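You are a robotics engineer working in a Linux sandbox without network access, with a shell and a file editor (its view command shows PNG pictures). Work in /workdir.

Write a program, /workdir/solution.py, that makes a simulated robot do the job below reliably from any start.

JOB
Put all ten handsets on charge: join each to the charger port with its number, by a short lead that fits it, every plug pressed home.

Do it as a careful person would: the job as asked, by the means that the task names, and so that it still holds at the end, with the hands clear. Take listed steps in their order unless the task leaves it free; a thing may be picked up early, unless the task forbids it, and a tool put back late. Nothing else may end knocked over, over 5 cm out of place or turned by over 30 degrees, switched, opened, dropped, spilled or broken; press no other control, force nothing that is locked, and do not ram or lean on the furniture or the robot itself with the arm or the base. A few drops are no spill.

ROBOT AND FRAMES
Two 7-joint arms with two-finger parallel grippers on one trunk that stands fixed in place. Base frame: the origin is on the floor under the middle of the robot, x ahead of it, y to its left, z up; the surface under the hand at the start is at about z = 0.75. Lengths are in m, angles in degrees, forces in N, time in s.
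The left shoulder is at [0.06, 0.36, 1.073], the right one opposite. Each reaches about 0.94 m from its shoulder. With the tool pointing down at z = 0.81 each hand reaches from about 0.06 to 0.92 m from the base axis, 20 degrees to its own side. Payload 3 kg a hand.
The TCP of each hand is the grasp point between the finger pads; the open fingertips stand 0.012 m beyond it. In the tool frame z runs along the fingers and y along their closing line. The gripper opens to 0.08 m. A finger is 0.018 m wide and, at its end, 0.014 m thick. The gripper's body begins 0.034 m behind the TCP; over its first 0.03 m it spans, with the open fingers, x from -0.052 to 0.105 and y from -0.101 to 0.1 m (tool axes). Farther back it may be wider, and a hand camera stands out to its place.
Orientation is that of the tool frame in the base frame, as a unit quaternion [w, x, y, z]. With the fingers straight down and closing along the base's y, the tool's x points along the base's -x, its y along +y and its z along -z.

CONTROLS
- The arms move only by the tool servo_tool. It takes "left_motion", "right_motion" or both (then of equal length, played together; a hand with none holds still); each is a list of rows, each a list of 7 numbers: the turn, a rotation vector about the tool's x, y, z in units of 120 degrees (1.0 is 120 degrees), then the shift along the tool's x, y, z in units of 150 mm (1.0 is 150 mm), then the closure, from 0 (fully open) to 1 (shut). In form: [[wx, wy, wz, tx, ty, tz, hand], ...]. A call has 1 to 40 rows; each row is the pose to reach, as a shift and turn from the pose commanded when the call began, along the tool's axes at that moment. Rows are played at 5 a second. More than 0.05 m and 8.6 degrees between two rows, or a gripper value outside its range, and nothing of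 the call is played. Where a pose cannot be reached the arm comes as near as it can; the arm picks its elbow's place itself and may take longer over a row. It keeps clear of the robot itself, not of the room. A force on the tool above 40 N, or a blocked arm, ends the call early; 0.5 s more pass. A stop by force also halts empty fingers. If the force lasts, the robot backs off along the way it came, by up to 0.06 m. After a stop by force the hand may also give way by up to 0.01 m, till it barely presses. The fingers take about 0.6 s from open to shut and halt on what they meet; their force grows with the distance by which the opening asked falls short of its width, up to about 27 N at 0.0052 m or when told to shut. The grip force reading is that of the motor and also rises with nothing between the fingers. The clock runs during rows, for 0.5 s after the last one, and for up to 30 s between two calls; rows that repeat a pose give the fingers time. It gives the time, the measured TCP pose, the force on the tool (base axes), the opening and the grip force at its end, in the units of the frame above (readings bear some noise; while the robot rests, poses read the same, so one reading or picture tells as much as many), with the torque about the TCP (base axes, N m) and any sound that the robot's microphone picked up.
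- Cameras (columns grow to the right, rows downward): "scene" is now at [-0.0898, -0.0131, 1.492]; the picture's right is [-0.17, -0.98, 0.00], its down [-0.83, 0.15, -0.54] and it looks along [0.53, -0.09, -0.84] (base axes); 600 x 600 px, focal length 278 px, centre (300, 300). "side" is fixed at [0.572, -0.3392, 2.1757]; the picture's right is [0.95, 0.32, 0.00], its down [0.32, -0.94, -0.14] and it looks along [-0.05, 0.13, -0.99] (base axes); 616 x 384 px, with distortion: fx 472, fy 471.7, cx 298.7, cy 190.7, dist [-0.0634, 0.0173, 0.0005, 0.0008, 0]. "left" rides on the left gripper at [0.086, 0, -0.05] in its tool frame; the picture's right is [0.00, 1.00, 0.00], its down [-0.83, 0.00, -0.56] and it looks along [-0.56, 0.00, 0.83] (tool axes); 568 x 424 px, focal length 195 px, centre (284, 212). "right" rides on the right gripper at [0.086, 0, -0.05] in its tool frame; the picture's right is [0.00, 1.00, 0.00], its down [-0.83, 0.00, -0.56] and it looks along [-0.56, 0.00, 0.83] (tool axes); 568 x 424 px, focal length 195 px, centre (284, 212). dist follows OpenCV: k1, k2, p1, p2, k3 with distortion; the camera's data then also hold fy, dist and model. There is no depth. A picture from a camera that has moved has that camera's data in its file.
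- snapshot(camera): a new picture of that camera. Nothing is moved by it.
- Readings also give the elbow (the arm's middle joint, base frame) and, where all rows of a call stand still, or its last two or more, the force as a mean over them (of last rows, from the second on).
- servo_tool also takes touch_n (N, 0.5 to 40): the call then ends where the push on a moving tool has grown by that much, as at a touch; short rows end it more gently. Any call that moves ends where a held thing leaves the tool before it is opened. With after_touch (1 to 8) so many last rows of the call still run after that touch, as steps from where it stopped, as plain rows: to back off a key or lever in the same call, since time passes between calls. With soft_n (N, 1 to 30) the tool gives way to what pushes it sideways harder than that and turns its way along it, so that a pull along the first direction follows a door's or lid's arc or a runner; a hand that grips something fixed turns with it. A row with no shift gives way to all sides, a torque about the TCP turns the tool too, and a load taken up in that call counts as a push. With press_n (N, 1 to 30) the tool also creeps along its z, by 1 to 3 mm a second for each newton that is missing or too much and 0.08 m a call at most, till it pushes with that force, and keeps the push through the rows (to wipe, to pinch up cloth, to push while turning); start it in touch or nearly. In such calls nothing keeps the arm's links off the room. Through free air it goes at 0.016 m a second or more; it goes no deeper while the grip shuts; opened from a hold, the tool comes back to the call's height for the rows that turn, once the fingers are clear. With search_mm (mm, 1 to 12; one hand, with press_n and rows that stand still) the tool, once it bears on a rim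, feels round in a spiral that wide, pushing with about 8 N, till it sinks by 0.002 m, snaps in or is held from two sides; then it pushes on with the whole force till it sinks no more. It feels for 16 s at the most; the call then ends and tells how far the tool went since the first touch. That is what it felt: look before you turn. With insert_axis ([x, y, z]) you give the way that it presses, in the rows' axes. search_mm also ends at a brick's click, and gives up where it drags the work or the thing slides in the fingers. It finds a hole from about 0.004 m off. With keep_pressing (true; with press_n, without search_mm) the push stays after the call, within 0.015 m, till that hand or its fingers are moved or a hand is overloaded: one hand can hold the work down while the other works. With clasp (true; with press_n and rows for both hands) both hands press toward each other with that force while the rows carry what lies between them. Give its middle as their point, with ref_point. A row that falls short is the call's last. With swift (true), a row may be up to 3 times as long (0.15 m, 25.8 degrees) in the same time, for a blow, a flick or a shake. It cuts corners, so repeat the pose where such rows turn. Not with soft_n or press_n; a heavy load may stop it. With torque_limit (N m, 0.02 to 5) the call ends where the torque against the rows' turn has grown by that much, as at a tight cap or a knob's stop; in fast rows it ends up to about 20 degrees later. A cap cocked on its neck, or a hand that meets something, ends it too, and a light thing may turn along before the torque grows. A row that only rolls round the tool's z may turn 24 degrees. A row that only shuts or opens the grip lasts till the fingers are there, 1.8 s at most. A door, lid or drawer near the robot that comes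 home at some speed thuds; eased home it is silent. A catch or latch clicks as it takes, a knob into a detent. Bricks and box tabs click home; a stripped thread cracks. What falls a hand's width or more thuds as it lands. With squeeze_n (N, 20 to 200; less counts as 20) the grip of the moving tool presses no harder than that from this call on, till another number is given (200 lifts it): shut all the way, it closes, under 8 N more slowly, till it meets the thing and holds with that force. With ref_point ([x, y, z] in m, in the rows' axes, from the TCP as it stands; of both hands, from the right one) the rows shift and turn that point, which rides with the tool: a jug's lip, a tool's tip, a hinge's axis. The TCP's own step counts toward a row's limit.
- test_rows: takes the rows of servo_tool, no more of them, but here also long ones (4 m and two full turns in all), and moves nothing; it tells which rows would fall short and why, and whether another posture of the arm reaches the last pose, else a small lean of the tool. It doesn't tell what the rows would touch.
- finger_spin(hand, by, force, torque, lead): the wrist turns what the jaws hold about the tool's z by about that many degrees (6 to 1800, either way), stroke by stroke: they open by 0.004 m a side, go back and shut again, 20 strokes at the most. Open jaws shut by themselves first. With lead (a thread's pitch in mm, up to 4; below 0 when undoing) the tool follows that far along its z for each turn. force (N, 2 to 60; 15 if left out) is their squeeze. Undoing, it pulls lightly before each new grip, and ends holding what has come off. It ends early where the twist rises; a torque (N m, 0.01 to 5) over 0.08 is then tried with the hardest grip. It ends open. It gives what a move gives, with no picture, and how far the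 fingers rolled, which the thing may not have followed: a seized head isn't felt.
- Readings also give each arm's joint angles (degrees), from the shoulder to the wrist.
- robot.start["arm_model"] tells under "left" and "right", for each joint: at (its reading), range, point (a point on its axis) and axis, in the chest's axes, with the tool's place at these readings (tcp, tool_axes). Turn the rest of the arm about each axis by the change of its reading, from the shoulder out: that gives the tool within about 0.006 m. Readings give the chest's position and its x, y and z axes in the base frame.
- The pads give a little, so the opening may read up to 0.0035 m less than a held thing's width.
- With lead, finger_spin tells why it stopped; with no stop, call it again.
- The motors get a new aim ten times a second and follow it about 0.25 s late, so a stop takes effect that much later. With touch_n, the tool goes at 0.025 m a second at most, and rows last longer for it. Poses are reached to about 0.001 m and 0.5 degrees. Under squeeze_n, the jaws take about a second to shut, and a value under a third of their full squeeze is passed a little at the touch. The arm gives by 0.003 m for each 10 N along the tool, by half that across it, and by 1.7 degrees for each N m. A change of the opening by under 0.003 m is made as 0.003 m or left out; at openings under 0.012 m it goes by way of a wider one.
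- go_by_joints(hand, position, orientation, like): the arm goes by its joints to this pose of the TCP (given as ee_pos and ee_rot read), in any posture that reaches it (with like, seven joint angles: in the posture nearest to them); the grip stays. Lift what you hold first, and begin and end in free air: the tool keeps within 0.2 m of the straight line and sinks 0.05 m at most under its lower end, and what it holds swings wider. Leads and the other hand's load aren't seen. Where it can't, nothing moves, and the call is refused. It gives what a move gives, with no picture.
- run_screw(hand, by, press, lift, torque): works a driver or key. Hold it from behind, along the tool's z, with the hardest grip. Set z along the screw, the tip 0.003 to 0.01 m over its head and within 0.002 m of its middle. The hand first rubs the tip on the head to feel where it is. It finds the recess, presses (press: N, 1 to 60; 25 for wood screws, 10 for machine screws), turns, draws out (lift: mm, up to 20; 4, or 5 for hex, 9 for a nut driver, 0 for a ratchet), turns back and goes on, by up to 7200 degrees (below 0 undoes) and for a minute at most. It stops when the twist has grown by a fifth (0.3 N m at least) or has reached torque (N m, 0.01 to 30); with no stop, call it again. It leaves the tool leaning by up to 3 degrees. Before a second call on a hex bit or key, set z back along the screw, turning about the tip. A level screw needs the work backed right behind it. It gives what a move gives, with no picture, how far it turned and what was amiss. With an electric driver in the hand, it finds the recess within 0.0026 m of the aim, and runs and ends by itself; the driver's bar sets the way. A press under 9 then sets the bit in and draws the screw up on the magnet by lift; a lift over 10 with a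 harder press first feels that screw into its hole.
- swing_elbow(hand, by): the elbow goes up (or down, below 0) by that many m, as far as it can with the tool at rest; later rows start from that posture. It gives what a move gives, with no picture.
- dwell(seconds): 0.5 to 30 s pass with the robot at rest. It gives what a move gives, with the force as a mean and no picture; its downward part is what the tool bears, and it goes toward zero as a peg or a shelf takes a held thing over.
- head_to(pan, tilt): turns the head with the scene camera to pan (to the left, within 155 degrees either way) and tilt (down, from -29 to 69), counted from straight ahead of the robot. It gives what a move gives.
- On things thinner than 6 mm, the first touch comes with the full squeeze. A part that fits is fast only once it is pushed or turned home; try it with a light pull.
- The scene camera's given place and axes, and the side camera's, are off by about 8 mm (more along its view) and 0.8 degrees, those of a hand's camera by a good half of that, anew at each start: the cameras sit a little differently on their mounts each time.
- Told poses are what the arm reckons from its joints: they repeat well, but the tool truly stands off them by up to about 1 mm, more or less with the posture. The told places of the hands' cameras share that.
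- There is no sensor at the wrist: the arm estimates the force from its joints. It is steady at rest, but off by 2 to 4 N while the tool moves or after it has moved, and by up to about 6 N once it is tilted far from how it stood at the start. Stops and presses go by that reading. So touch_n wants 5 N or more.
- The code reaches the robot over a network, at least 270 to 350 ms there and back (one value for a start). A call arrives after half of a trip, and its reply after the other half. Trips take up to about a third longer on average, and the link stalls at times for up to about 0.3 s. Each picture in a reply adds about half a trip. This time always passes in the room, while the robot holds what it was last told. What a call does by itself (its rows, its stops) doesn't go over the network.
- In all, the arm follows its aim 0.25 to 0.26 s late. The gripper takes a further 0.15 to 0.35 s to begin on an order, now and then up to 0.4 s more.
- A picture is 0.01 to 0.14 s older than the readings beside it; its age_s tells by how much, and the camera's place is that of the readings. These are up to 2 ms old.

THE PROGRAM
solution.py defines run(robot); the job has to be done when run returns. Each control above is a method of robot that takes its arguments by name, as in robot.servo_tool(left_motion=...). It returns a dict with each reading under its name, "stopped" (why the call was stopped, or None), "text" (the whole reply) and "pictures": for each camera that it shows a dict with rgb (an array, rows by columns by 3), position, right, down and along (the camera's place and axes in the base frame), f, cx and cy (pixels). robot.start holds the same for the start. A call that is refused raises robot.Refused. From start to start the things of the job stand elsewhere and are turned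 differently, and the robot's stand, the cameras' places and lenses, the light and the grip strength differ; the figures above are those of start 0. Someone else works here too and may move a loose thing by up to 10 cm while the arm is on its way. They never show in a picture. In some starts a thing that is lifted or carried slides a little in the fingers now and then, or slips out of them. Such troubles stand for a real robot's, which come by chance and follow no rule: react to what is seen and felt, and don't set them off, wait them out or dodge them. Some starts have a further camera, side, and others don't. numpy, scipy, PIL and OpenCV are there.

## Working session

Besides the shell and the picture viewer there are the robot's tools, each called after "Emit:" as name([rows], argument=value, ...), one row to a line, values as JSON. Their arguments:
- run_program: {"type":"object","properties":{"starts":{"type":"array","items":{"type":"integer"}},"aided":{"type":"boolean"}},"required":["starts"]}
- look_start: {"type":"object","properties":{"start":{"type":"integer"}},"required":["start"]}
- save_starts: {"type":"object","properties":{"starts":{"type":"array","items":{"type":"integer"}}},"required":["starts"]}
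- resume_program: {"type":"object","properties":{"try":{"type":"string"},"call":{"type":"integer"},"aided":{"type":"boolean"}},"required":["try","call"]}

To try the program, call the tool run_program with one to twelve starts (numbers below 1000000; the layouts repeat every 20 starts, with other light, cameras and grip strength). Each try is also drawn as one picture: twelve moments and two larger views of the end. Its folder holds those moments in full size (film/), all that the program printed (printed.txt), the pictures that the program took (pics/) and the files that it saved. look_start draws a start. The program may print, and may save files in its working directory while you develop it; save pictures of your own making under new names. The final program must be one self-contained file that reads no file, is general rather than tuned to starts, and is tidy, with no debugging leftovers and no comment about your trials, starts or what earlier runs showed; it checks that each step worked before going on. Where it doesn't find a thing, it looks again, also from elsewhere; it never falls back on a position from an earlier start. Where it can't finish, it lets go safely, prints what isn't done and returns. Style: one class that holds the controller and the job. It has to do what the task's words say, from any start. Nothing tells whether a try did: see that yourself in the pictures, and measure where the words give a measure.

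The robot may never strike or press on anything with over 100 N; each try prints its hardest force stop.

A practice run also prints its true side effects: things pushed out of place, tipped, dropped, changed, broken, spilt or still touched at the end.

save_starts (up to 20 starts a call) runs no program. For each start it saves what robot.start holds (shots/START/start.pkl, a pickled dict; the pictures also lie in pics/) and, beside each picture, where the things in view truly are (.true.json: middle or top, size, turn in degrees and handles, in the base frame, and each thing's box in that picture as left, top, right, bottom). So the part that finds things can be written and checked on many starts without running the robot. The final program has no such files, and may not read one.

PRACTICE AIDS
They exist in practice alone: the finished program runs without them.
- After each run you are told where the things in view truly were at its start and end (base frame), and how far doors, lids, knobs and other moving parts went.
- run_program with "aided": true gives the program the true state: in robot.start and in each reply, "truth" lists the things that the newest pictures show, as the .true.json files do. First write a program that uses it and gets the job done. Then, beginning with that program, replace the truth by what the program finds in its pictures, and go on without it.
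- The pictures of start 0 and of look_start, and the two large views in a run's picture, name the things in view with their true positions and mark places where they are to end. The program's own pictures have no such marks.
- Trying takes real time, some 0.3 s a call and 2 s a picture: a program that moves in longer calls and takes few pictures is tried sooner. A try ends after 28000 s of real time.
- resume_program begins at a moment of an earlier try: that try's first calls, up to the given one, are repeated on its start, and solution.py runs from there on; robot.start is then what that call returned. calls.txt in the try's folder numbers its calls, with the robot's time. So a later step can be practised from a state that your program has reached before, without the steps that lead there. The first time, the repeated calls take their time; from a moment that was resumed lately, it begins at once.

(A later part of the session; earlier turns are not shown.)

```bash
cd /workdir; cat src/e_job.py
```

```text
    # ------------------------------------------------------------ finding and taking plugs

    def plugs_in(self, view, low, high, shapes, least=0.6):
        """The plugs that a view shows on the bench between two corners (u, v)."""
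        corners = np.array([self.place(u, v, 0) for u in (low[0], high[0]) for v in (low[1], high[1])])
        plan = plan_view(view, corners.min(0), corners.max(0), TABLE + 0.004, 0.001)
        points = self.local(plan.points.reshape(-1, 3))
        bench = (points[:, 0] > FRONT) & (points[:, 0] < BACK - 0.006) & (points[:, 1] > RIGHT + 0.006) & (points[:, 1] < LEFT)
        bench &= ~hidden(self.local(view.p), points, np.vstack([STATION, STANDING_PLUGS]))
        plan.seen &= bench.reshape(plan.seen.shape)
        if plan.seen.mean() < 0.05:
            return []
        mark_leads(plan)
        plugs = [plug for plug in find_plugs(plan, shapes, min(least, 0.5)) if plug.score > least + 0.09 * plug.on_edge]
        for plug in plugs:
            points = covered(plug)
            u, v, _ = self.local(points).T
            plug.covered = points[(u < 0.01) | (abs(v - CORD) > 0.008)]
        return plugs

    def scan(self, zone, search=0):
        """Look at a zone of the bench; each further search looks from somewhere else, and takes poorer matches."""
        hand, (u, v, z), lean, low, high = ZONES[zone]
        eye = self.place(u + (0, 0.02, -0.02)[search], v + (0, -0.06, 0.06)[search], z)
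        self.opening[hand] = PINCH
        self.travel(hand, self.within_reach(hand, camera_pose(eye, 180, lean)))
        self.loose[zone] = self.plugs_in(self.look(hand), low, high, shapes_of(COLOURS), 0.6 - 0.07 * search)
        self.changed.discard(zone)
        return self.loose[zone]

    def others(self, plug):
        """The known plugs of other leads than this one's."""
        return [other for plugs in self.loose.values() for other in plugs if not one_lead(plug, other)]

    def disturb(self, points):
        """Note that leads near these points may have been moved."""
        spots = self.local(points)[:, :2]
        self.changed |= {zone for zone, (*_, low, high) in ZONES.items()
                         if ((spots > np.array(low) - 0.02) & (spots < np.array(high) + 0.02)).all(1).any()}

    def forget(self, plug):
        """Note that a plug's lead is taken from where it lay."""
        ends = [plug] + [end for plugs in self.loose.values() for end in plugs if one_lead(plug, end)]
        self.loose = {zone: [p for p in plugs if all(np.linalg.norm(p.middle - end.middle) > 0.01 for end in ends)]
                      for zone, plugs in self.loose.items()}
        self.disturb(course(plug))

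    def look_closely(self, hand, plug, grip):
        """Bring the hand over a grip and find its plug anew from there, if that shows from there."""
        self.tried.append((plug, grip.pose))
        self.opening[hand] = PINCH
        self.travel(hand, raised(grip.pose, 0.075))
        self.tried[-1] = plug, None
        view, spot = self.look(hand), self.local(plug.middle)[:2]
        plugs = self.plugs_in(view, spot - 0.16, spot + 0.16, shapes_of([plug.colour]), min(0.5, plug.score - 0.1))
        plugs = [p for p in plugs if np.linalg.norm(p.middle - plug.middle) < 0.015]
        ends = plug.middle + np.outer([-0.03, 0.025], heading(plug.yaw))
        if not plugs and sample(view.clear, project(view, ends)).all():
            raise Setback('the plug is not where it was seen')
        return plugs[0] if plugs and plugs[0].score > 0.6 else plug

    def standing_plugs(self):
        """Boxes round the plugs that are in their ports and sockets."""
        boxes = [[[-0.01, slot.v - 0.006, 0], [0.01, slot.v + 0.006, 0.82]] for slot in self.slots if slot.ends_in]
        boxes += [[[0.068, slot.v - 0.006, 0], [0.086, slot.v + 0.006, slot.socket[2] + 0.033]]
                  for slot in self.slots if slot.ends_in == 2]
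        return np.reshape(boxes, (-1, 2, 3))

    def strain(self, hand, pose):
        """0 for a pose that the arm takes with ease, more near a joint's end, a wall or the station, infinite
        where it can't take it."""
        found = posture(self.arms[hand], pose)
        if found is None or gap(self.local(found.wrist[None]), WALLS) < 0.075:
            return np.inf
        q, limits = found.angles, self.arms[hand].limits
        spare = np.minimum(q - limits[:, 0], limits[:, 1] - q) - [0, 0, 0, 5, 0, 0, 0]
        spare = min(spare.min(), q[3] - 22, 300 * self.elbow_room(found.elbow))
        room = gap(self.local(found.forearm), np.vstack([STATION, self.standing_plugs()])) - FOREARM_RADIUS
        return np.inf if spare < 3 or room < 0 else max(0, 12 - spare) / 10 + max(0, 0.02 - room) / 0.012

    def crowding(self, pose, opening=PINCH):
        """0 where a hand has room, more near the station or a finished lead, infinite where it would strike."""
        p, R = pose
        body, fingers = (self.local(p + points @ R.T) for points in (HAND_POINTS, finger_points(opening)))
        fixed = np.vstack([STATION, WALLS])
        room = gap(body, fixed)
        if body[:, 2].min() < TABLE + 0.01 or room < 0.005 or gap(fingers, fixed) < 0.003:
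            return np.inf
        if gap(body, self.standing_plugs()) < 0.003:
            return np.inf
        loops = [[[-0.012, slot.v - 0.03, 0], [0.09, slot.v + 0.03, 0.98]] for slot in self.slots if slot.ends_in == 2]
        return max(0, 0.018 - room) / 0.006 + max(0, 0.025 - gap(body, np.reshape(loops, (-1, 2, 3)))) / 0.02

    def trouble(self, hand, pose, top, opening=PINCH):
        """How awkward it is to bring a hand straight down to pose from the height top; infinite where it can't."""
        cost = self.crowding(pose, opening)
        return cost + (cost < np.inf and max(self.strain(hand, at_height(pose, z)) for z in (pose[0][2], 0.87, top)))

    def misses(self, plug):
        return sum(np.linalg.norm(plug.middle - other.middle) < 0.015 for other, _ in self.tried)

    def misgiving(self, plug, grip):
        """The cost of what lies under the fingers, and of having tried this grip before."""
        p, R = grip.pose
        return clutter(plug.plan, grip) + 3 * sum(np.linalg.norm(p - pose[0]) < 0.008 and angle_between(R, pose[1]) < 7
                                                  for _, pose in self.tried if pose)

    def plan_pick(self, hand, plug, top):
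        """The cost of the grip that a plug can be passed on from (the front of its body, camera ahead), and that grip."""
        options = []
        for skew in (0, -12, 12, -24, 24):
            grip = pinch_at(plug.face + heading(plug.yaw + skew) * GRIP_AHEAD, plug.yaw, PLUGS[plug.kind][1] / 2, skew=skew)
            options.append((abs(skew) / 12 + self.misgiving(plug, grip) + self.trouble(hand, grip.pose, top), grip))
        return min(options, key=lambda option: option[0])

    def plan_pinch(self, hands, plug, toward=0, length=0.22, near=None):
        """The cheapest of all grips on a plug or on this length of its cable, to lay it down pointing toward the
        left (1) or right (-1): (cost, hand, grip). Only upright fingers hold a cable."""
        skews = [0, -20, 20, -40, 40]
        options = [((skew / 28) ** 2 + abs(lean) / 25 + lift / 0.002,
                    pinch_at(plug.middle, plug.yaw, PLUGS[plug.kind][1] / 2, side, skew, lean, lift))
                   for side, skew, lean, lift in grid([0, 180], skews + [-52, 52, -62, 62], [0, -12, 10, 18, -28], [0, 0.003])
                   if not lift or abs(lean) < 15 and plug.kind != 'white']
        options += [(4 + len(self.tried) + 0.05 * i + (skew / 28) ** 2 + abs(lean) / 5,
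                     pinch_at(np.r_[plug.cable[i, :2], 0], plug.cable[i, 2] + 180, 0.0035, side, skew, lean))
                    for i in range(3, min(len(plug.cable) - 2, int(length / CABLE_STEP)), 2)
                    for side, skew, lean in grid([0, 180], skews + [-55, 55, -69, 69], [0, -10, 10])]
        if near:
            options = [(cost + angle_between(near.pose[1], grip.pose[1]) / 45, grip) for cost, grip in options]
        best = np.inf, None, None
        for cost, grip in sorted(options, key=lambda option: option[0]):
            if cost >= best[0]:
                break
            cost += self.misgiving(plug, grip)
            for hand in hands:
                # Each wrist lays a lead down best with its camera toward its own side.
                total = cost + 1.5 * (SIDE[hand] * toward * heading(grip.side)[0] < 0)
                total += 0.3 * (SIDE[hand] * self.local(grip.pose[0])[1] < 0)
                if total < best[0]:
                    total += self.trouble(hand, grip.pose, CARRY, grip.opening)
                    best = min(best, (total, hand, grip), key=lambda option: option[0])
        return best

    def pinch(self, hand, plug, grip):
        """Lower the hand to a grip on the bench, and shut it."""
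        pose = grip.pose
        self.tried[-1] = plug, pose
        self.opening[hand] = grip.opening
        way = route(self.arms[hand], self.pose(hand), [], raised(pose, 0.075))
        if len(way) > 4:        # a long turn down here would sweep through the finished leads
            self.travel(hand, way[-1])
            way = []
        self.move({hand: way + [(*raised(pose, 0.02), 0.025)]})
        self.move({hand: [(*raised(pose, 0.003), 0.004), (*pose, 0.002)]}, touch_n=14)
        if np.linalg.norm(self.pose(hand)[0] - pose[0]) > 0.004:
            raise Setback('the fingers did not get down to the bench')
        if self.grip(hand, 0) < 0.0004:
            raise Setback('the fingers shut on nothing')

    def grasp(self, plug, toward, length=0.22):
        """Take hold of a plug or its cable in any way; gives the hand and its grip."""
        cost, hand, grip = self.plan_pinch(HANDS, plug, toward, length)
        if grip:
            seen = self.look_closely(hand, plug, grip)
            new_cost, _, new_grip = self.plan_pinch([hand], seen, toward, length, grip)
            if new_cost < cost + 3 or np.linalg.norm(seen.middle - plug.middle) > 0.004:
                plug, grip = seen, new_grip
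        if grip is None:
            raise Setback('the lead cannot be reached as it lies')
        self.pinch(hand, plug, grip)
        return hand, grip

    def pick(self, hand, plug, top):
        """Take a plug by the front of its body, ready to be passed on; False where a close look shows no room."""
        kind = plug.kind
        plug = self.look_closely(hand, plug, self.plan_pick(hand, plug, top)[1])
        cost, grip = self.plan_pick(hand, plug, top)
        if cost > 8:
            return False
        self.pinch(hand, plug, grip)
        (p, R), width = self.pose(hand), self.width(hand)
        _, broad, thick, *_ = PLUGS[kind]
        rolled = max(0, width + PAD_GIVE - broad)       # onto its corners, a plug is wider and stands higher
        height = thick + 2.4 * rolled if by_edges(kind, width) else broad
        face = np.array([R[:, 0] @ (plug.face - p), 0, p[2] - TABLE - height / 2])
        self.held[hand] = Thing(kind=kind, face=face, along=X, width=width)
        askew = kind == 'wide' and thick + 0.0005 < width < broad - 0.002
        if askew or not holds(kind, width):
            raise Setback('the plug does not lie squarely in the fingers')
        return True

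    def check_hold(self, hand):
        if abs(self.width(hand) - self.held[hand].width) > 0.0015:
            raise Setback('the plug has slipped')

    # ------------------------------------------------------------ carrying leads

    def drawing_way(self, hand):
        """The rising way that draws a lead out from under another, as far as the arm can follow it: beside the
        station outward and forward, before it toward the middle."""
        p, R = self.pose(hand)
        u, v, z = self.local(p)
        lane = np.sign(v) * np.clip(abs(v), 0.31, 0.38)
        beside = u > 0.03 or u > -0.06 and abs(v) > 0.22
        corners = np.array([(u, v), (u, lane), (min(u, -0.04), lane)] if beside else [(u, v), (STRIP, 0.8 * v), (STRIP, -v)])
        gone = np.r_[0, np.cumsum(np.linalg.norm(np.diff(corners, axis=0), axis=1))]
        poses = [(self.place(*(np.interp(s, gone, column) for column in corners.T), z + 0.035 + 0.9 * s), R)
                 for s in np.arange(0.03, 0.28, 0.03)]
        return list(takewhile(lambda pose: self.strain(hand, pose) < 0.8, poses))

    def tangled(self, plug):
        """Whether another lead may lie across this one. Lifted on the spot, it would take that one along."""
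        return len(plug.covered) or any(other.colour == plug.colour and contact(plug, other) for other in self.others(plug))

    def carry_to_front(self, hand, pose, tangled=False):
        """Lift a lead and bring it round the station to a pose in front."""
        arm = self.arms[hand]
        way = [(*raised(self.pose(hand), 0.035), 0.015), *(self.drawing_way(hand) if tangled else [])]
        u, v, _ = self.local(way[-1][0])
        start, via = at_height(way[-1], CARRY), []
        if u > -0.06:
            aside = max(np.sign(v) * max(abs(v), 0.29), RIGHT + 0.14)
            start, via = (self.place(min(u, BACK - 0.14), aside, CARRY), start[1]), [self.place(STRIP, aside, CARRY)]
        way.append((*at_height(way[-1], max(way[-1][0][2], 0.99)), 0.035))

        def arched(near):       # the arm folds up too tightly unless it passes high before its own shoulder
            arch = min(0.41 - np.linalg.norm((near[0] - arm.points[0])[:2]), np.linalg.norm(near[0] - pose[0]))
            return raised(near, np.clip(arch, 0, 0.08))

        way.append((*arched(start), 0.04))
        turned_first = start[0], tool(tilt_and_yaw(arm, pose)[3])
        turn, rest = np.diff([tilt_and_yaw(arm, near)[3] for near in (start, turned_first, pose)])
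        if SIDE[hand] * start[0][1] > 0.25 and abs(turn) > 60 and abs(rest) < 1:
            self.move({hand: way})      # a long turn before the shoulder would swing the elbow out to the wall
            way, start = [], turned_first
            self.swing_to(hand, arched(start))
        self.move({hand: way + [(*arched(near), 0.04) for near in route(arm, start, via, pose, 0.035)]})
        self.raise_elbow(hand)

    def plan_laying(self, hand, grip, spots, lying, rise, picker=None):
        """Where a hand begins and ends laying a lead down: at the cheapest of the spots (cost, point, heading) that
        is clear of the points lying there and that the picker can get at, from so far over and beside it."""
        options = [(cost + max(0, 0.06 - distances(point[None], lying)[0]) / 0.01 + abs(lean - grip.lean) / 30,
                    point, yaw, lean) for cost, point, yaw in spots for lean in sorted({0, grip.lean})]
        best = np.inf, None, None
        for cost, point, yaw, lean in sorted(options, key=lambda option: option[0]):
            if cost >= best[0]:
                break
            end = raised(pinch_pose(point, yaw + grip.side, lean), 0.002 + grip.lift + 0.00035 * abs(lean - grip.lean))
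< truncated lines 251-455 >
...d)[0][2])
            off = seated[0] - p
            if self.heard['snap'] == snaps and sunk > 0.0015 and off[2] < 0.007 and abs(off @ R[:, 1]) < 0.0045:
                felt = np.clip(np.degrees(off @ heading(self.yaw + yaw) / TIP_LEVER), -14, 14)
                leans = np.r_[0, felt / 2, felt + 6 * np.sin(np.linspace(0, 2 * np.pi, 13))]
                self.move({hand: [(p, R, 0.003)]})
                self.press(hand, [turned((p, R), hole, R[:, 1], -lean) for lean in leans], press_n=22)
                if abs(felt) > 4:
                    guesses.insert(0, slip + felt)
            if self.heard['snap'] > snaps:
                return
            self.move({hand: [(*at_height(self.pose(hand), seated[0][2] + tip + 0.012), 0.005)]})
        raise Setback('the plug did not go home')

    def let_go(self, hand, back=0.0, aside=0.0):
        """Open the fingers round a seated plug, draw them back from its cable by so much, and lift them away,
        on the way going so far to the left."""
        self.held[hand] = None
        self.grip(hand, 0.026)
        p, R = self.pose(hand)
        p, up, left = p - R[:, 0] * back, -R[:, 2], heading(self.yaw + 90) * aside
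        clear = min([(p + left + up * 0.14, R), (p + left + Z * 0.14, R)], key=lambda pose: self.strain(hand, pose) > 0.6)
        way = [(p + up * 0.003, R, 0.01), (p + up * 0.04, R, 0.012)] + [(p + left + up * 0.055, R, 0.012)] * bool(aside)
        self.move({hand: way + [(*clear, 0.03)]}, strict=False)

    def leave_port(self, hand, slot):
        """Let go of a wide plug. The cable of a tall handset next to it can slide behind the block on the gripper's
        back, and would be torn out on the way up: so the hand leaves toward the other side."""
        tall = [other.number - slot.number for other in self.slots if other.ends_in == 2 and other.colour == 'white']
        self.let_go(hand, aside=0.07 * ((1 in tall) - (-1 in tall)))

    def trailing_way(self, hand, slot, held, u=-0.09):
        """The poses by which a hand trails its lead along the bench, from u, and brings the wide plug over a port."""
        way = [min((upright(held, self.place(du, slot.v + dv, z), self.yaw + 180, slip) for slip in (0, -10, -20)),
                   key=lambda pose: self.strain(hand, pose))
               for du, dv, z in ((u, 0.16, 1.03), (u / 2 - 0.02, 0.085, 0.925), (-0.04, 0.01, 0.82))]
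        return way + [upright(held, slot.port + Z * 0.02, self.yaw + 180)]

    def taker(self, slot):
        """The hand that brings a wide plug to this slot's port: the left one, unless that is a strain on it."""
        def effort(hand):
            way = [min(3, self.strain(hand, pose)) for pose in self.trailing_way(hand, slot, wide_hold())]
            return 2 * self.strain(hand, upright(wide_hold(), slot.port, self.yaw + 180)) + np.mean(way)

        return min(HANDS, key=lambda hand: effort(hand) + 0.3 * (hand == 'right'))

    def seat_wide(self, hand, slot, u=-0.09):
        """Trail the held lead along the bench, from u, and press its wide plug into the port."""
        start, *trail, over = self.trailing_way(hand, slot, self.held[hand], u)
        self.move({hand: route(self.arms[hand], self.pose(hand), [], start, 0.03)})
        self.raise_elbow(hand)
        self.move({hand: [(*pose, 0.025) for pose in trail] + [(*over, 0.015)]})
        self.press_home(hand, slot.port, 180)
        slot.ends_in, slot.grip = 1, self.held[hand].width
        self.leave_port(hand, slot)

    def plug_in_wide(self, slot):
        giver = OTHER[self.taker(slot)]
        tangled, side = self.take_lead(giver, slot.colour), SIDE[giver]
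        options = [(abs(u + 0.1) / 0.03 + abs(y) / 0.05, self.place(u, 0, CARRY - 0.03) * [1, 0, 1] + Y * side * y,
                    side * 90, 45) for u, y in grid([-0.125, -0.1, -0.075], [0.06, 0.03, 0, -0.03])]
        self.carry_to_front(giver, self.plan_meeting(giver, options), tangled)
        self.hand_over(giver)
        self.seat_wide(OTHER[giver], slot)

    def lay_anew(self, slot, u):
        """Pull the wide plug out again and put it back, so that the lead's free end comes to lie elsewhere.
        It takes a deep grip, or the pull draws the plug out of the fingers. These come from the front: from above
        they would fold the cable down into the grip."""
        hand, held = self.taker(slot), wide_hold(0.005)
        p, R = upright(held, slot.port, self.yaw + 180)
        before = p - heading(self.yaw) * 0.045 + Z * 0.003
        self.opening[hand] = 0.024
        self.travel(hand, self.within_reach(hand, (before + Z * 0.12, R)))
        self.move({hand: [(before, R, 0.02)]}, strict=False)
        self.move({hand: [(p, R, 0.005)]}, touch_n=14)
        held.width = self.grip(hand, 0)
        if not PLUGS['wide'][2] - 0.0016 < held.width < slot.grip + 0.0004:
            slot.ends_in = int(held.width > 0.0004)
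            self.leave_port(hand, slot)
            raise Setback('the wide plug was not caught cleanly')
        pops = self.heard['pop']
        with suppress(Setback):
            self.move({hand: [(p + Z * 0.03, R, 0.004)]})
        if self.heard['pop'] == pops:
            self.leave_port(hand, slot)
            raise Setback('the wide plug did not come out')
        slot.ends_in, self.heard['pop'], self.held[hand], self.tried = 0, pops, held, []
        start, middle, *_ = self.trailing_way(hand, slot, held, u)
        self.move({hand: [(*middle, 0.012), (*raised(start, 0.06), 0.03)]})
        self.seat_wide(hand, slot, u)

    def lay_out(self, slot, plug):
        """Move the free end of a lead in its port to a clear spot where it can be picked up. Drawn nearly taut,
        the cable loses its kinks."""
        marked = plug.plan.points[::3, ::3][plug.plan.marks[::3, ::3, 2] > 0.7]
        lying = marked[distances(marked, course(plug)) > 0.012]
        hand, grip = self.grasp(plug, 1, 0.04)
        reach = 0.225 - np.linalg.norm((grip.pose[0] - plug.middle)[:2])
        spots = [(abs(u + 0.115) / 0.05 + (reach - np.hypot(u, v)) / 0.06 + abs(yaw - 105) / 50,
                  self.place(u, slot.v + v, 0), self.yaw + yaw)
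                 for u, v, yaw in grid([-0.15, -0.125, -0.1, -0.075], [0.04, 0.08, 0.12, 0.15, 0.18], [85, 105, 130])
                 if np.hypot(u, v) < reach]
        start, end = self.plan_laying(hand, grip, spots, lying, Z * 0.05, 'left')
        lifted = raised(self.pose(hand), 0.05)
        self.move({hand: [(*lifted, 0.015)] + route(self.arms[hand], lifted, [], start, 0.025)})
        self.lay_down(hand, end)

    def find_free_end(self, slot):
        """The small plug of the lead in this slot's port, or None. Other leads may lie about there."""
        def doubt(plug):
            known = any(np.linalg.norm(plug.middle - p.middle) < 0.006 for plugs in self.loose.values() for p in plugs)
            loose = any((distances(course(plug), course(p)) < 0.004).sum() > 10 for p in seen if p.kind == 'wide')
            inward = (plug.face - slot.port) @ heading(plug.yaw) < 0
            return distances(slot.port[None], course(plug))[0] + 0.1 * inward + 0.15 * known + 0.3 * loose

        shapes = [(slot.colour, False, slot.colour), (slot.colour, True, slot.colour), ('wide', False, slot.colour)]
        for u, v in ((-0.12, 0.1), (-0.12, -0.03), (-0.1, 0.2)):
            self.opening['left'] = PINCH
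            self.travel('left', self.within_reach('left', camera_pose(self.place(u, slot.v + v, 1.03), 180, -20)))
            seen = self.plugs_in(self.look('left'), (FRONT, slot.v - 0.25), (0.05, slot.v + 0.3), shapes)
            ends = [p for p in seen if p.kind != 'wide' and np.linalg.norm(p.face - slot.port) < 0.29 and doubt(p) < 0.25]
            if ends:
                return min(ends, key=lambda plug: doubt(plug) - 0.3 * plug.score)
        return None

    def take_free_end(self, slot):
        for u in (None, None, -0.115, None, -0.065, None):
            plug = self.find_free_end(slot)
            if plug and self.plan_pick('left', plug, 0.9)[0] + 3 * self.misses(plug) < 6 and self.pick('left', plug, 0.9):
                return
            if plug and u is None and self.misses(plug) < 2 and self.plan_pinch(HANDS, plug, 1, 0.04)[0] < 18:
                self.lay_out(slot, plug)
            else:
                self.lay_anew(slot, u or -0.09)
        raise Setback('the free end does not come to lie within reach')

    def meetings_near(self, slot):
        """Where a lead that is held by its port may change hands, with slack and its cable in line."""
        options = []
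        for u, v, z, yaw, slope in grid([-0.12, -0.09, -0.06], [0.07, 0.1], [0.88, 0.91, 0.94], [90, 105, 120, 135], [45, 60]):
            span = np.linalg.norm([u, v, z - PORT_Z - 0.032] - tool(yaw, slope)[:, 0] * 0.032)
            askew = abs(np.degrees(np.arctan2(v, u)) - yaw)
            if span < 0.185:
                options.append((span / 0.03 + askew / 40 + slope / 30, self.place(u, slot.v + v, z), self.yaw + yaw, slope))
        return options

    def plug_in_small(self, slot):
        self.take_free_end(slot)
        start = raised(self.pose('left'), 0.04)
        meeting = self.plan_meeting('left', self.meetings_near(slot))
        self.move({'left': [(*start, 0.015)] + route(self.arms['left'], start, [], meeting, 0.03)})
        self.hand_over('left')
        arm, held = self.arms['right'], self.held['right']
        over = upright(held, self.place(-0.02, slot.v + 0.03, 0.945), self.yaw + 200)
        end = upright(held, np.r_[slot.socket[:2], 0.935], self.yaw + 180)
        self.move({'right': route(arm, self.pose('right'), [], over, 0.03) + route(arm, over, [], end, 0.03)})
        self.press_home('right', slot.socket, 180)
        slot.ends_in = 2
        self.let_go('right', back=0.016)

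    # ------------------------------------------------------------ the job

    def set_down(self, hand, slot):
        """Lay what the hand holds on the bench in front of the charger. A plug that points along the fingers is let
        go aslant, with the cable hanging from the lower side: it could catch on a finger otherwise."""
        arm, held, side = self.arms[hand], self.held[hand], SIDE[hand]
        passed_on = held and held.along[2] > 0.5
        toward = 1 if slot.ends_in else -side if passed_on else side
        point = self.place(-0.125, min(slot.v + 0.17, 0.25), 0) if slot.ends_in else self.place(STRIP, 0, 0) * X + Y * toward * 0.05
        ends = ([(point + Z * 0.82, tool(side * yaw, lean)) for lean in (45, 30, 15) for yaw in (90, 65)] if passed_on
                else [raised(pinch_pose(point, side * yaw, 0), 0.004) for yaw in (100, 130)])
        end = min(ends, key=lambda pose: self.strain(hand, pose))
        top = raised(end, 0.05) if slot.ends_in else at_height((end[0] - Y * toward * 0.18, end[1]), CARRY - 0.02)
        if passed_on or slot.ends_in:
            start = raised(self.pose(hand), 0.03)
            u, v, z = self.local(start[0])
            via = [self.place(-0.07, v + 0.04, max(z, 0.9))] if u > -0.04 else []
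            self.move({hand: [(*start, 0.01)] + route(arm, start, via, top, 0.025)}, strict=False)
        else:
            self.carry_to_front(hand, top)
        self.lay_down(hand, end)
        self.grip(hand, OPEN if passed_on else PINCH)

    def recover(self, slot):
        """After a setback: put down what is held, and take both hands out of the way."""
        for hand in sorted(HANDS, key=lambda hand: self.held[hand] is not None):
            with suppress(Setback):
                if self.opening[hand] == 0 and self.width(hand) > 0.001 and self.pose(hand)[0][2] > TABLE + 0.03:
                    if self.held[hand] or not self.held[OTHER[hand]]:
                        self.set_down(hand, slot)
            self.held[hand] = None
            with suppress(Setback):
                self.grip(hand, max(self.opening[hand], 0.026))
                p, R = self.pose(hand)
                if p[2] < 1.3:
                    self.move({hand: [(p - R[:, 2] * 0.09, R, 0.02)]}, strict=False)
            with suppress(Setback):
                self.park(hand)
        self.changed = set(ZONES)

    def inspect(self):
        """A plug was heard to pop out: see which of the holes that were filled shows again. A wide plug that hangs
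        from its handset is out of the hands' reach."""
        def bareness(slot, end):
            point, kind = ((slot.port, 'wide'), (slot.socket, slot.colour))[end]
            return np.median([score for _, score in sight_hole(views, point, kind, 0.003)] or [0])

        views = []
        for v in (-0.19, -0.12, -0.05, 0.05, 0.12, 0.19):
            hand = 'left' if v > 0 else 'right'
            self.opening[hand] = PINCH
            self.travel(hand, self.within_reach(hand, at_height(camera_pose(self.place(0.03, v, 0), 180, -15), HIGH)))
            views.append(self.look(hand))
        self.heard['pop'] -= 1
        filled = [(slot, end) for slot in self.slots for end in range(slot.ends_in) if not slot.hanging]
        slot, end = max(filled, key=lambda hole: bareness(*hole), default=(None, 0))
        if slot is None or bareness(slot, end) < 0.2:
            self.doubts.append('A plug was heard to come out, but no empty hole was seen.')
        elif end == slot.ends_in - 1:
            slot.ends_in = end
        else:
            slot.hanging = True

    def order(self):
        """From the right, but each handset after the lower ones near it: its plug would be in the hand's way."""
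        waiting, order = self.slots[::-1], []
        while waiting:
            order.append(next(slot for slot in waiting if not any(
                abs(other.number - slot.number) <= 2 and other.socket[2] < slot.socket[2] - 0.01 for other in waiting)))
            waiting = [slot for slot in waiting if slot is not order[-1]]
        return order

    def connect(self, slot):
        for _ in range(8):
            try:
                if self.heard['pop']:
                    self.inspect()
                if slot.ends_in == 2:
                    return
                (self.plug_in_small if slot.ends_in else self.plug_in_wide)(slot)
            except Setback as setback:
                print(f'handset {slot.number}: {setback}')
                self.recover(slot)

    def work(self):
        for _ in range(3):
            try:
                self.survey()
                break
            except Setback as setback:
                print(f'survey: {setback}')
        for _ in range(2):
            for slot in self.order():
                self.connect(slot)
        for hand in HANDS:
            with suppress(Setback):
                self.park(hand)
        done = [slot.number for slot in self.slots if slot.ends_in == 2 and not slot.hanging]
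        missing = [number for number in range(1, COUNT + 1) if number not in done]
        print(f'Not on charge: handsets {missing}.' if missing else 'All plugs were pressed home.', *self.doubts)
```

```bash
cd /workdir; sed -n 248,460p src/e_job.py
```

```text
            if cost >= best[0]:
                break
            end = raised(pinch_pose(point, yaw + grip.side, lean), 0.002 + grip.lift + 0.00035 * abs(lean - grip.lean))
            start = min(((end[0] + rise, tool(yaw + grip.side + turn, lean)) for turn in (0, -25, 25)),
                        key=lambda pose: self.strain(hand, pose))
            cost += self.trouble(hand, end, 0.8) + self.strain(hand, start)
            cost += min(3, self.strain(hand, (end[0] + rise / 2, end[1])))
            if picker:
                cost += min(8, self.trouble(picker, pinch_pose(point + heading(yaw) * 0.02, yaw, 0), CARRY))
            best = min(best, (cost, start, end), key=lambda option: option[0])
        if best[1] is None:
            raise Setback('there is no place to lay the lead')
        return best[1:]

    def lay_down(self, hand, end):
        self.move({hand: route(self.arms[hand], self.pose(hand), [], raised(end, 0.02), 0.03)})
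        with suppress(Setback):     # the lead may meet the bench early
            self.move({hand: [(*end, 0.005)]}, touch_n=14)
        self.grip(hand, self.width(hand) + 0.013)

    def plan_drag(self, hand, pose, plug, lying):
        """The shift that draws a lead along the bench to where there is room at its plug, keeping it clear of the
        points lying there, of the station and of the bench's edge."""
        def cost(shift):
            swept = np.vstack([course(plug)[::2] + shift * share for share in (0.4, 0.7, 1, 1)])
            u, v, z = self.local(swept).T
            return (max(0, gap(self.local(plug.middle[None] + shift), ROOMY)) / 0.02 + np.linalg.norm(shift) / 0.15
                    + min(3, (distances(swept, lying) < 0.015).sum() / 8) + 8 * (gap(np.c_[u, v, z], STATION) < 0.004)
                    + max(0, FRONT + 0.03 - u.min(), v.max() - LEFT) / 0.008)

        def trouble(shift):
            poses = [(pose[0] + shift * share, pose[1]) for share in (0.25, 0.5, 0.75, 1)]
            return max(self.crowding(p, 0.016) for p in poses) / 2 + 2 * max(self.strain(hand, p) for p in poses[1::2])

        shifts = grid(np.arange(-0.2, 0.16, 0.025), np.arange(-0.2, 0.21, 0.025), [0])
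        _, best = cheapest([(cost(shift), shift) for shift in shifts if 0.045 < np.linalg.norm(shift) < 0.22], trouble)
        if best is None:
            raise Setback('there is no room to draw the lead out')
        return best[0]

    def fetch(self, plug, picker):
        """Bring a lead to the front of the station and lay it along the charger, the wide plug toward the picker's
        side. A lead that is held by its cable, or by a plug's corners, is just drawn some way along the bench."""
        wide = plug.kind == 'wide'
        toward = SIDE[picker] if wide else -np.sign(self.local(plug.middle)[1])
        hand, grip = self.grasp(plug, toward)
        lying, tangled = np.vstack([np.zeros((0, 3)), *map(course, self.others(plug))]), self.tangled(plug)
        self.forget(plug)
        if not 0.0045 < self.width(hand) < 0.019:
            p, R = raised(self.pose(hand), 0.02)
            shift = self.plan_drag(hand, (p, R), plug, lying)
            self.move({hand: [(p, R, 0.01), (p + shift, R, 0.025), (p + shift - Z * 0.012, R)]}, strict=False)
            self.grip(hand, self.width(hand) + 0.014)
            point = plug.middle + shift
            self.disturb(course(plug) + shift)
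        else:
            spots = [(abs(turn) / 50 + abs(v - toward * (0.05 if wide else 0.15)) / 0.3,
                      self.place(-0.125, v, 0), self.yaw + toward * (95 + turn))
                     for v, turn in grid(np.arange(-0.17, 0.3, 0.025), [0, 20, -25]) if v - toward * 0.3 < LEFT]
            rise = self.place(0.025, -toward * 0.2, CARRY - 0.045 - TABLE) - self.origin
            start, end = self.plan_laying(hand, grip, spots, lying, rise, wide and picker)
            self.carry_to_front(hand, start, tangled)
            self.lay_down(hand, end)
            far_end = end[0] - heading(self.yaw + 90) * toward * 0.25
            point = self.place(STRIP, 0.1, 0) if wide else far_end
            self.disturb(np.array([end[0], far_end]))
        spot = self.local(point)[:2]
        self.scan(min(ZONES, key=lambda zone: np.linalg.norm(spot - np.mean(ZONES[zone][3:], 0))))

    def take_lead(self, hand, colour):
        """End with the wide plug of a lead of this colour in the hand; gives whether that lay tangled.
        On edge, the two plugs of a lead look much alike, so such a plug is first laid down anew."""
        for fetches in range(8):
            plug = self.choose_plug(colour)
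            ready = plug.kind == 'wide' and (fetches > 1 or not plug.on_edge)
            if ready and self.plan_pick(hand, plug, CARRY)[0] < 3 + 0.5 * fetches and self.pick(hand, plug, CARRY):
                tangled = self.tangled(plug)
                self.forget(plug)
                return tangled
            self.fetch(plug, hand)
        raise Setback('no lead could be laid ready')

    def rank(self, plug):
        """Leads are taken from the front to the back: sooner where they lie in the way of the work or on top of a
        black lead, which is wanted early, and later where they lie under another or were tried in vain."""
        ends = [end for plugs in self.loose.values() for end in plugs if one_lead(plug, end)]
        u, v, _ = self.local(np.vstack([course(end) for end in (plug, *ends)])).T
        before, beside = ((u < -0.02) & (v > -0.11) & (v < 0.17)).any(), u[1] < -0.02 and v[1] > 0
        on_black = any(other.colour == 'black' and (distances(other.covered, course(plug)) < 0.005).any()
                       for other in self.others(plug))
        unready = plug.kind != 'wide' or plug.on_edge
        small_ones = sum(other.kind != 'wide' for other, _ in self.tried)
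        return (u[1] - max(0.7 * before, 0.15 * beside, 0.3 * on_black) + 0.5 * (len(plug.covered) > 0)
                + (0.25 if before else 0.8) * unready + 0.3 * max(0, self.misses(plug) - 1)
                + 0.9 * small_ones * (plug.kind != 'wide') + 3 * max(0, 0.65 - plug.score))

    def choose_plug(self, colour):
        """A plug of this colour that a hand can get at, from a fresh look."""
        for search in range(3):
            for _ in range(len(ZONES) + 1):
                seen = [(self.rank(plug), zone, plug) for zone, plugs in self.loose.items() for plug in plugs
                        if plug.colour == colour]
                seen += [(0.3 if zone in self.loose and zone != 'front' else -1, zone, None)
                         for zone in ZONES if zone in self.changed]
                for _, zone, plug in sorted(seen, key=lambda entry: entry[0]):
                    if zone in self.changed:
                        self.scan(zone, search)
                        break
                    if self.plan_pinch(HANDS, plug)[0] < 15 + 5 * search:
                        return plug
                else:
                    break
            self.loose, self.changed = {}, set(ZONES)
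        raise Setback(f'no loose {colour} lead was found')

    # ------------------------------------------------------------ plugging in

    def plan_meeting(self, giver, options):
        """The giver's pose for the cheapest of the options (cost, place, heading and downward slope of its plug)."""
        held, taker, best = self.held[giver], OTHER[giver], (np.inf, None)
        for cost, point, yaw, slope in sorted(options, key=lambda option: option[0]):
            if cost >= best[0]:
                break
            R = tool(yaw, slope)
            pose = point - R @ held.face, R
            (waiting, S, _), *_, (p, _, _) = taking_way(pose, held)
            for hand, near in ((taker, (p, S)), (taker, (waiting, S)), (giver, pose)):
                cost += self.crowding(near) + 3 * self.strain(hand, near) if cost < best[0] else 0
            if held.kind != 'wide' and cost < best[0]:
                cost += max(self.crowding(turned((p, S), p, S[:, 2], turn)) for turn in (30, 50, 70, 90))
            best = min(best, (cost, pose), key=lambda option: option[0])
        if best[1] is None:
            raise Setback('the hands have no room to meet')
        return best[1]

    def shut_squarely(self, hand, held):
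        """Shut the fingers on the flats of a small plug that the other hand holds. The first grip is across that
        hand's, which trues a plug that was picked up aslant. Where it is too wide, it tells how to turn the next."""
        p, R = self.pose(hand)
        turns, openings = [0, 90], [held.width]
        for _ in range(4):
            if len(turns) > 2:
                self.grip(hand, PINCH)
            self.move({hand: [turned((p, R), p, R[:, 2], turns[-1])]})
            openings.append(self.grip(hand, 0))
            if by_flats(held.kind, openings[-1]) or not holds(held.kind, openings[-1]):
                break
            turns.append(flats_at(held.kind, turns, openings))
        return openings[-1]

    def hand_over(self, giver):
        """Pass the plug to the other hand, whose fingers then lie along it."""
        taker, held = OTHER[giver], self.held[giver]
        self.check_hold(giver)
        way = taking_way(self.pose(giver), held)
        self.opening[taker] = PINCH
        self.swing_to(taker, self.within_reach(taker, at_height(way[0], max(way[0][0][2], HIGH))))
        self.move({taker: way[:-1]})
        self.move({taker: way[-1:]}, touch_n=10)
        self.check_hold(giver)
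        width = self.grip(taker, 0) if held.kind == 'wide' else self.shut_squarely(taker, held)
        if not holds(held.kind, width) or held.kind != 'black' and by_edges(held.kind, width):
            self.grip(taker, PINCH)
            self.move({taker: way[::-1]}, strict=False)
            raise Setback('the plug was not taken over')
        (p, R), (q, S) = self.pose(giver), self.pose(taker)
        self.held[taker] = Thing(kind=held.kind, face=S.T @ (p + R @ held.face - q) * [1, 0, 1],
                                 along=unit(S.T @ R[:, 0] * [1, 0, 1]), width=width)
        self.held[giver], self.tried = None, []
        self.part_hands(giver, taker)

    def part_hands(self, giver, taker):
        """Take the giver away from the plug. Rolled round a small plug, the taker's body hangs over it, so the taker
        gives way: the farther, the less the giver could."""
        (p, R), (q, S) = self.pose(giver), self.pose(taker)
        self.grip(giver, PINCH)
        away = p + R @ [0.025, 0, -0.06], R
        self.move({giver: [(p + R @ [0.015, 0, -0.01], R, 0.015), away]}, strict=False)
        if self.held[taker].kind != 'wide':
            room = 0.05 + np.linalg.norm(self.pose(giver)[0] - away[0])
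            self.move({taker: [(q - heading(self.yaw + 90) * room, S, 0.025)]}, strict=False)
        self.move({giver: [at_height(away, max(away[0][2] + 0.08, HIGH))]}, strict=False)
        self.swing_to(giver, parking_pose(giver))
        self.check_hold(taker)

    def press(self, hand, poses, **how):
        """Press the held plug straight down through these poses; gives how far a search let it sink, and whether
        that came to an end by itself."""
        reply = self.call('servo_tool', **{hand + '_motion': [self.row(hand, *pose) for pose in poses]},
                          insert_axis=(-self.pose(hand)[1][2]).tolist(), **how)
        if not reply['stopped']:        # the hand's aim still lies below it, by as much as the arm gave
            self.move({hand: [raised(self.pose(hand), 0.0004 * self.state[hand + '_force'][2])]})
        went = re.search(r'first touch.*\[.*,(.*)\]', reply['text'])
        return -float(went.group(1)) if went else 0.0, bool(reply['stopped'])

    def press_home(self, hand, hole, yaw):
        """Feel the held plug into the hole under it and press it till it snaps. One that jams on the way has slipped
        round between the pads: where the hole was felt tells how far, and it is rocked about that lean. A search
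        that runs out may have crept in unnoticed. Where no hole is felt, the next attempt allows for another slip."""
        held, snaps = self.held[hand], self.heard['snap']
        tip, guesses = PLUGS[held.kind][3], list(SLIPS)
        for attempt in range(len(SLIPS)):
            slip = guesses.pop(0)
            self.check_hold(hand)
            seated = upright(held, hole, self.yaw + yaw, slip)
            self.move({hand: [(*raised(seated, tip + 0.008), 0.006)]})
            sunk, noticed = self.press(hand, [self.pose(hand)] * 10, press_n=10 if attempt else 20, search_mm=5)
            p, R = self.pose(hand) if noticed else at_height(seated, self.pose(hand)[0][2])
            off = seated[0] - p
            if self.heard['snap'] == snaps and sunk > 0.0015 and off[2] < 0.007 and abs(off @ R[:, 1]) < 0.0045:
                felt = np.clip(np.degrees(off @ heading(self.yaw + yaw) / TIP_LEVER), -14, 14)
                leans = np.r_[0, felt / 2, felt + 6 * np.sin(np.linspace(0, 2 * np.pi, 13))]
                self.move({hand: [(p, R, 0.003)]})
```

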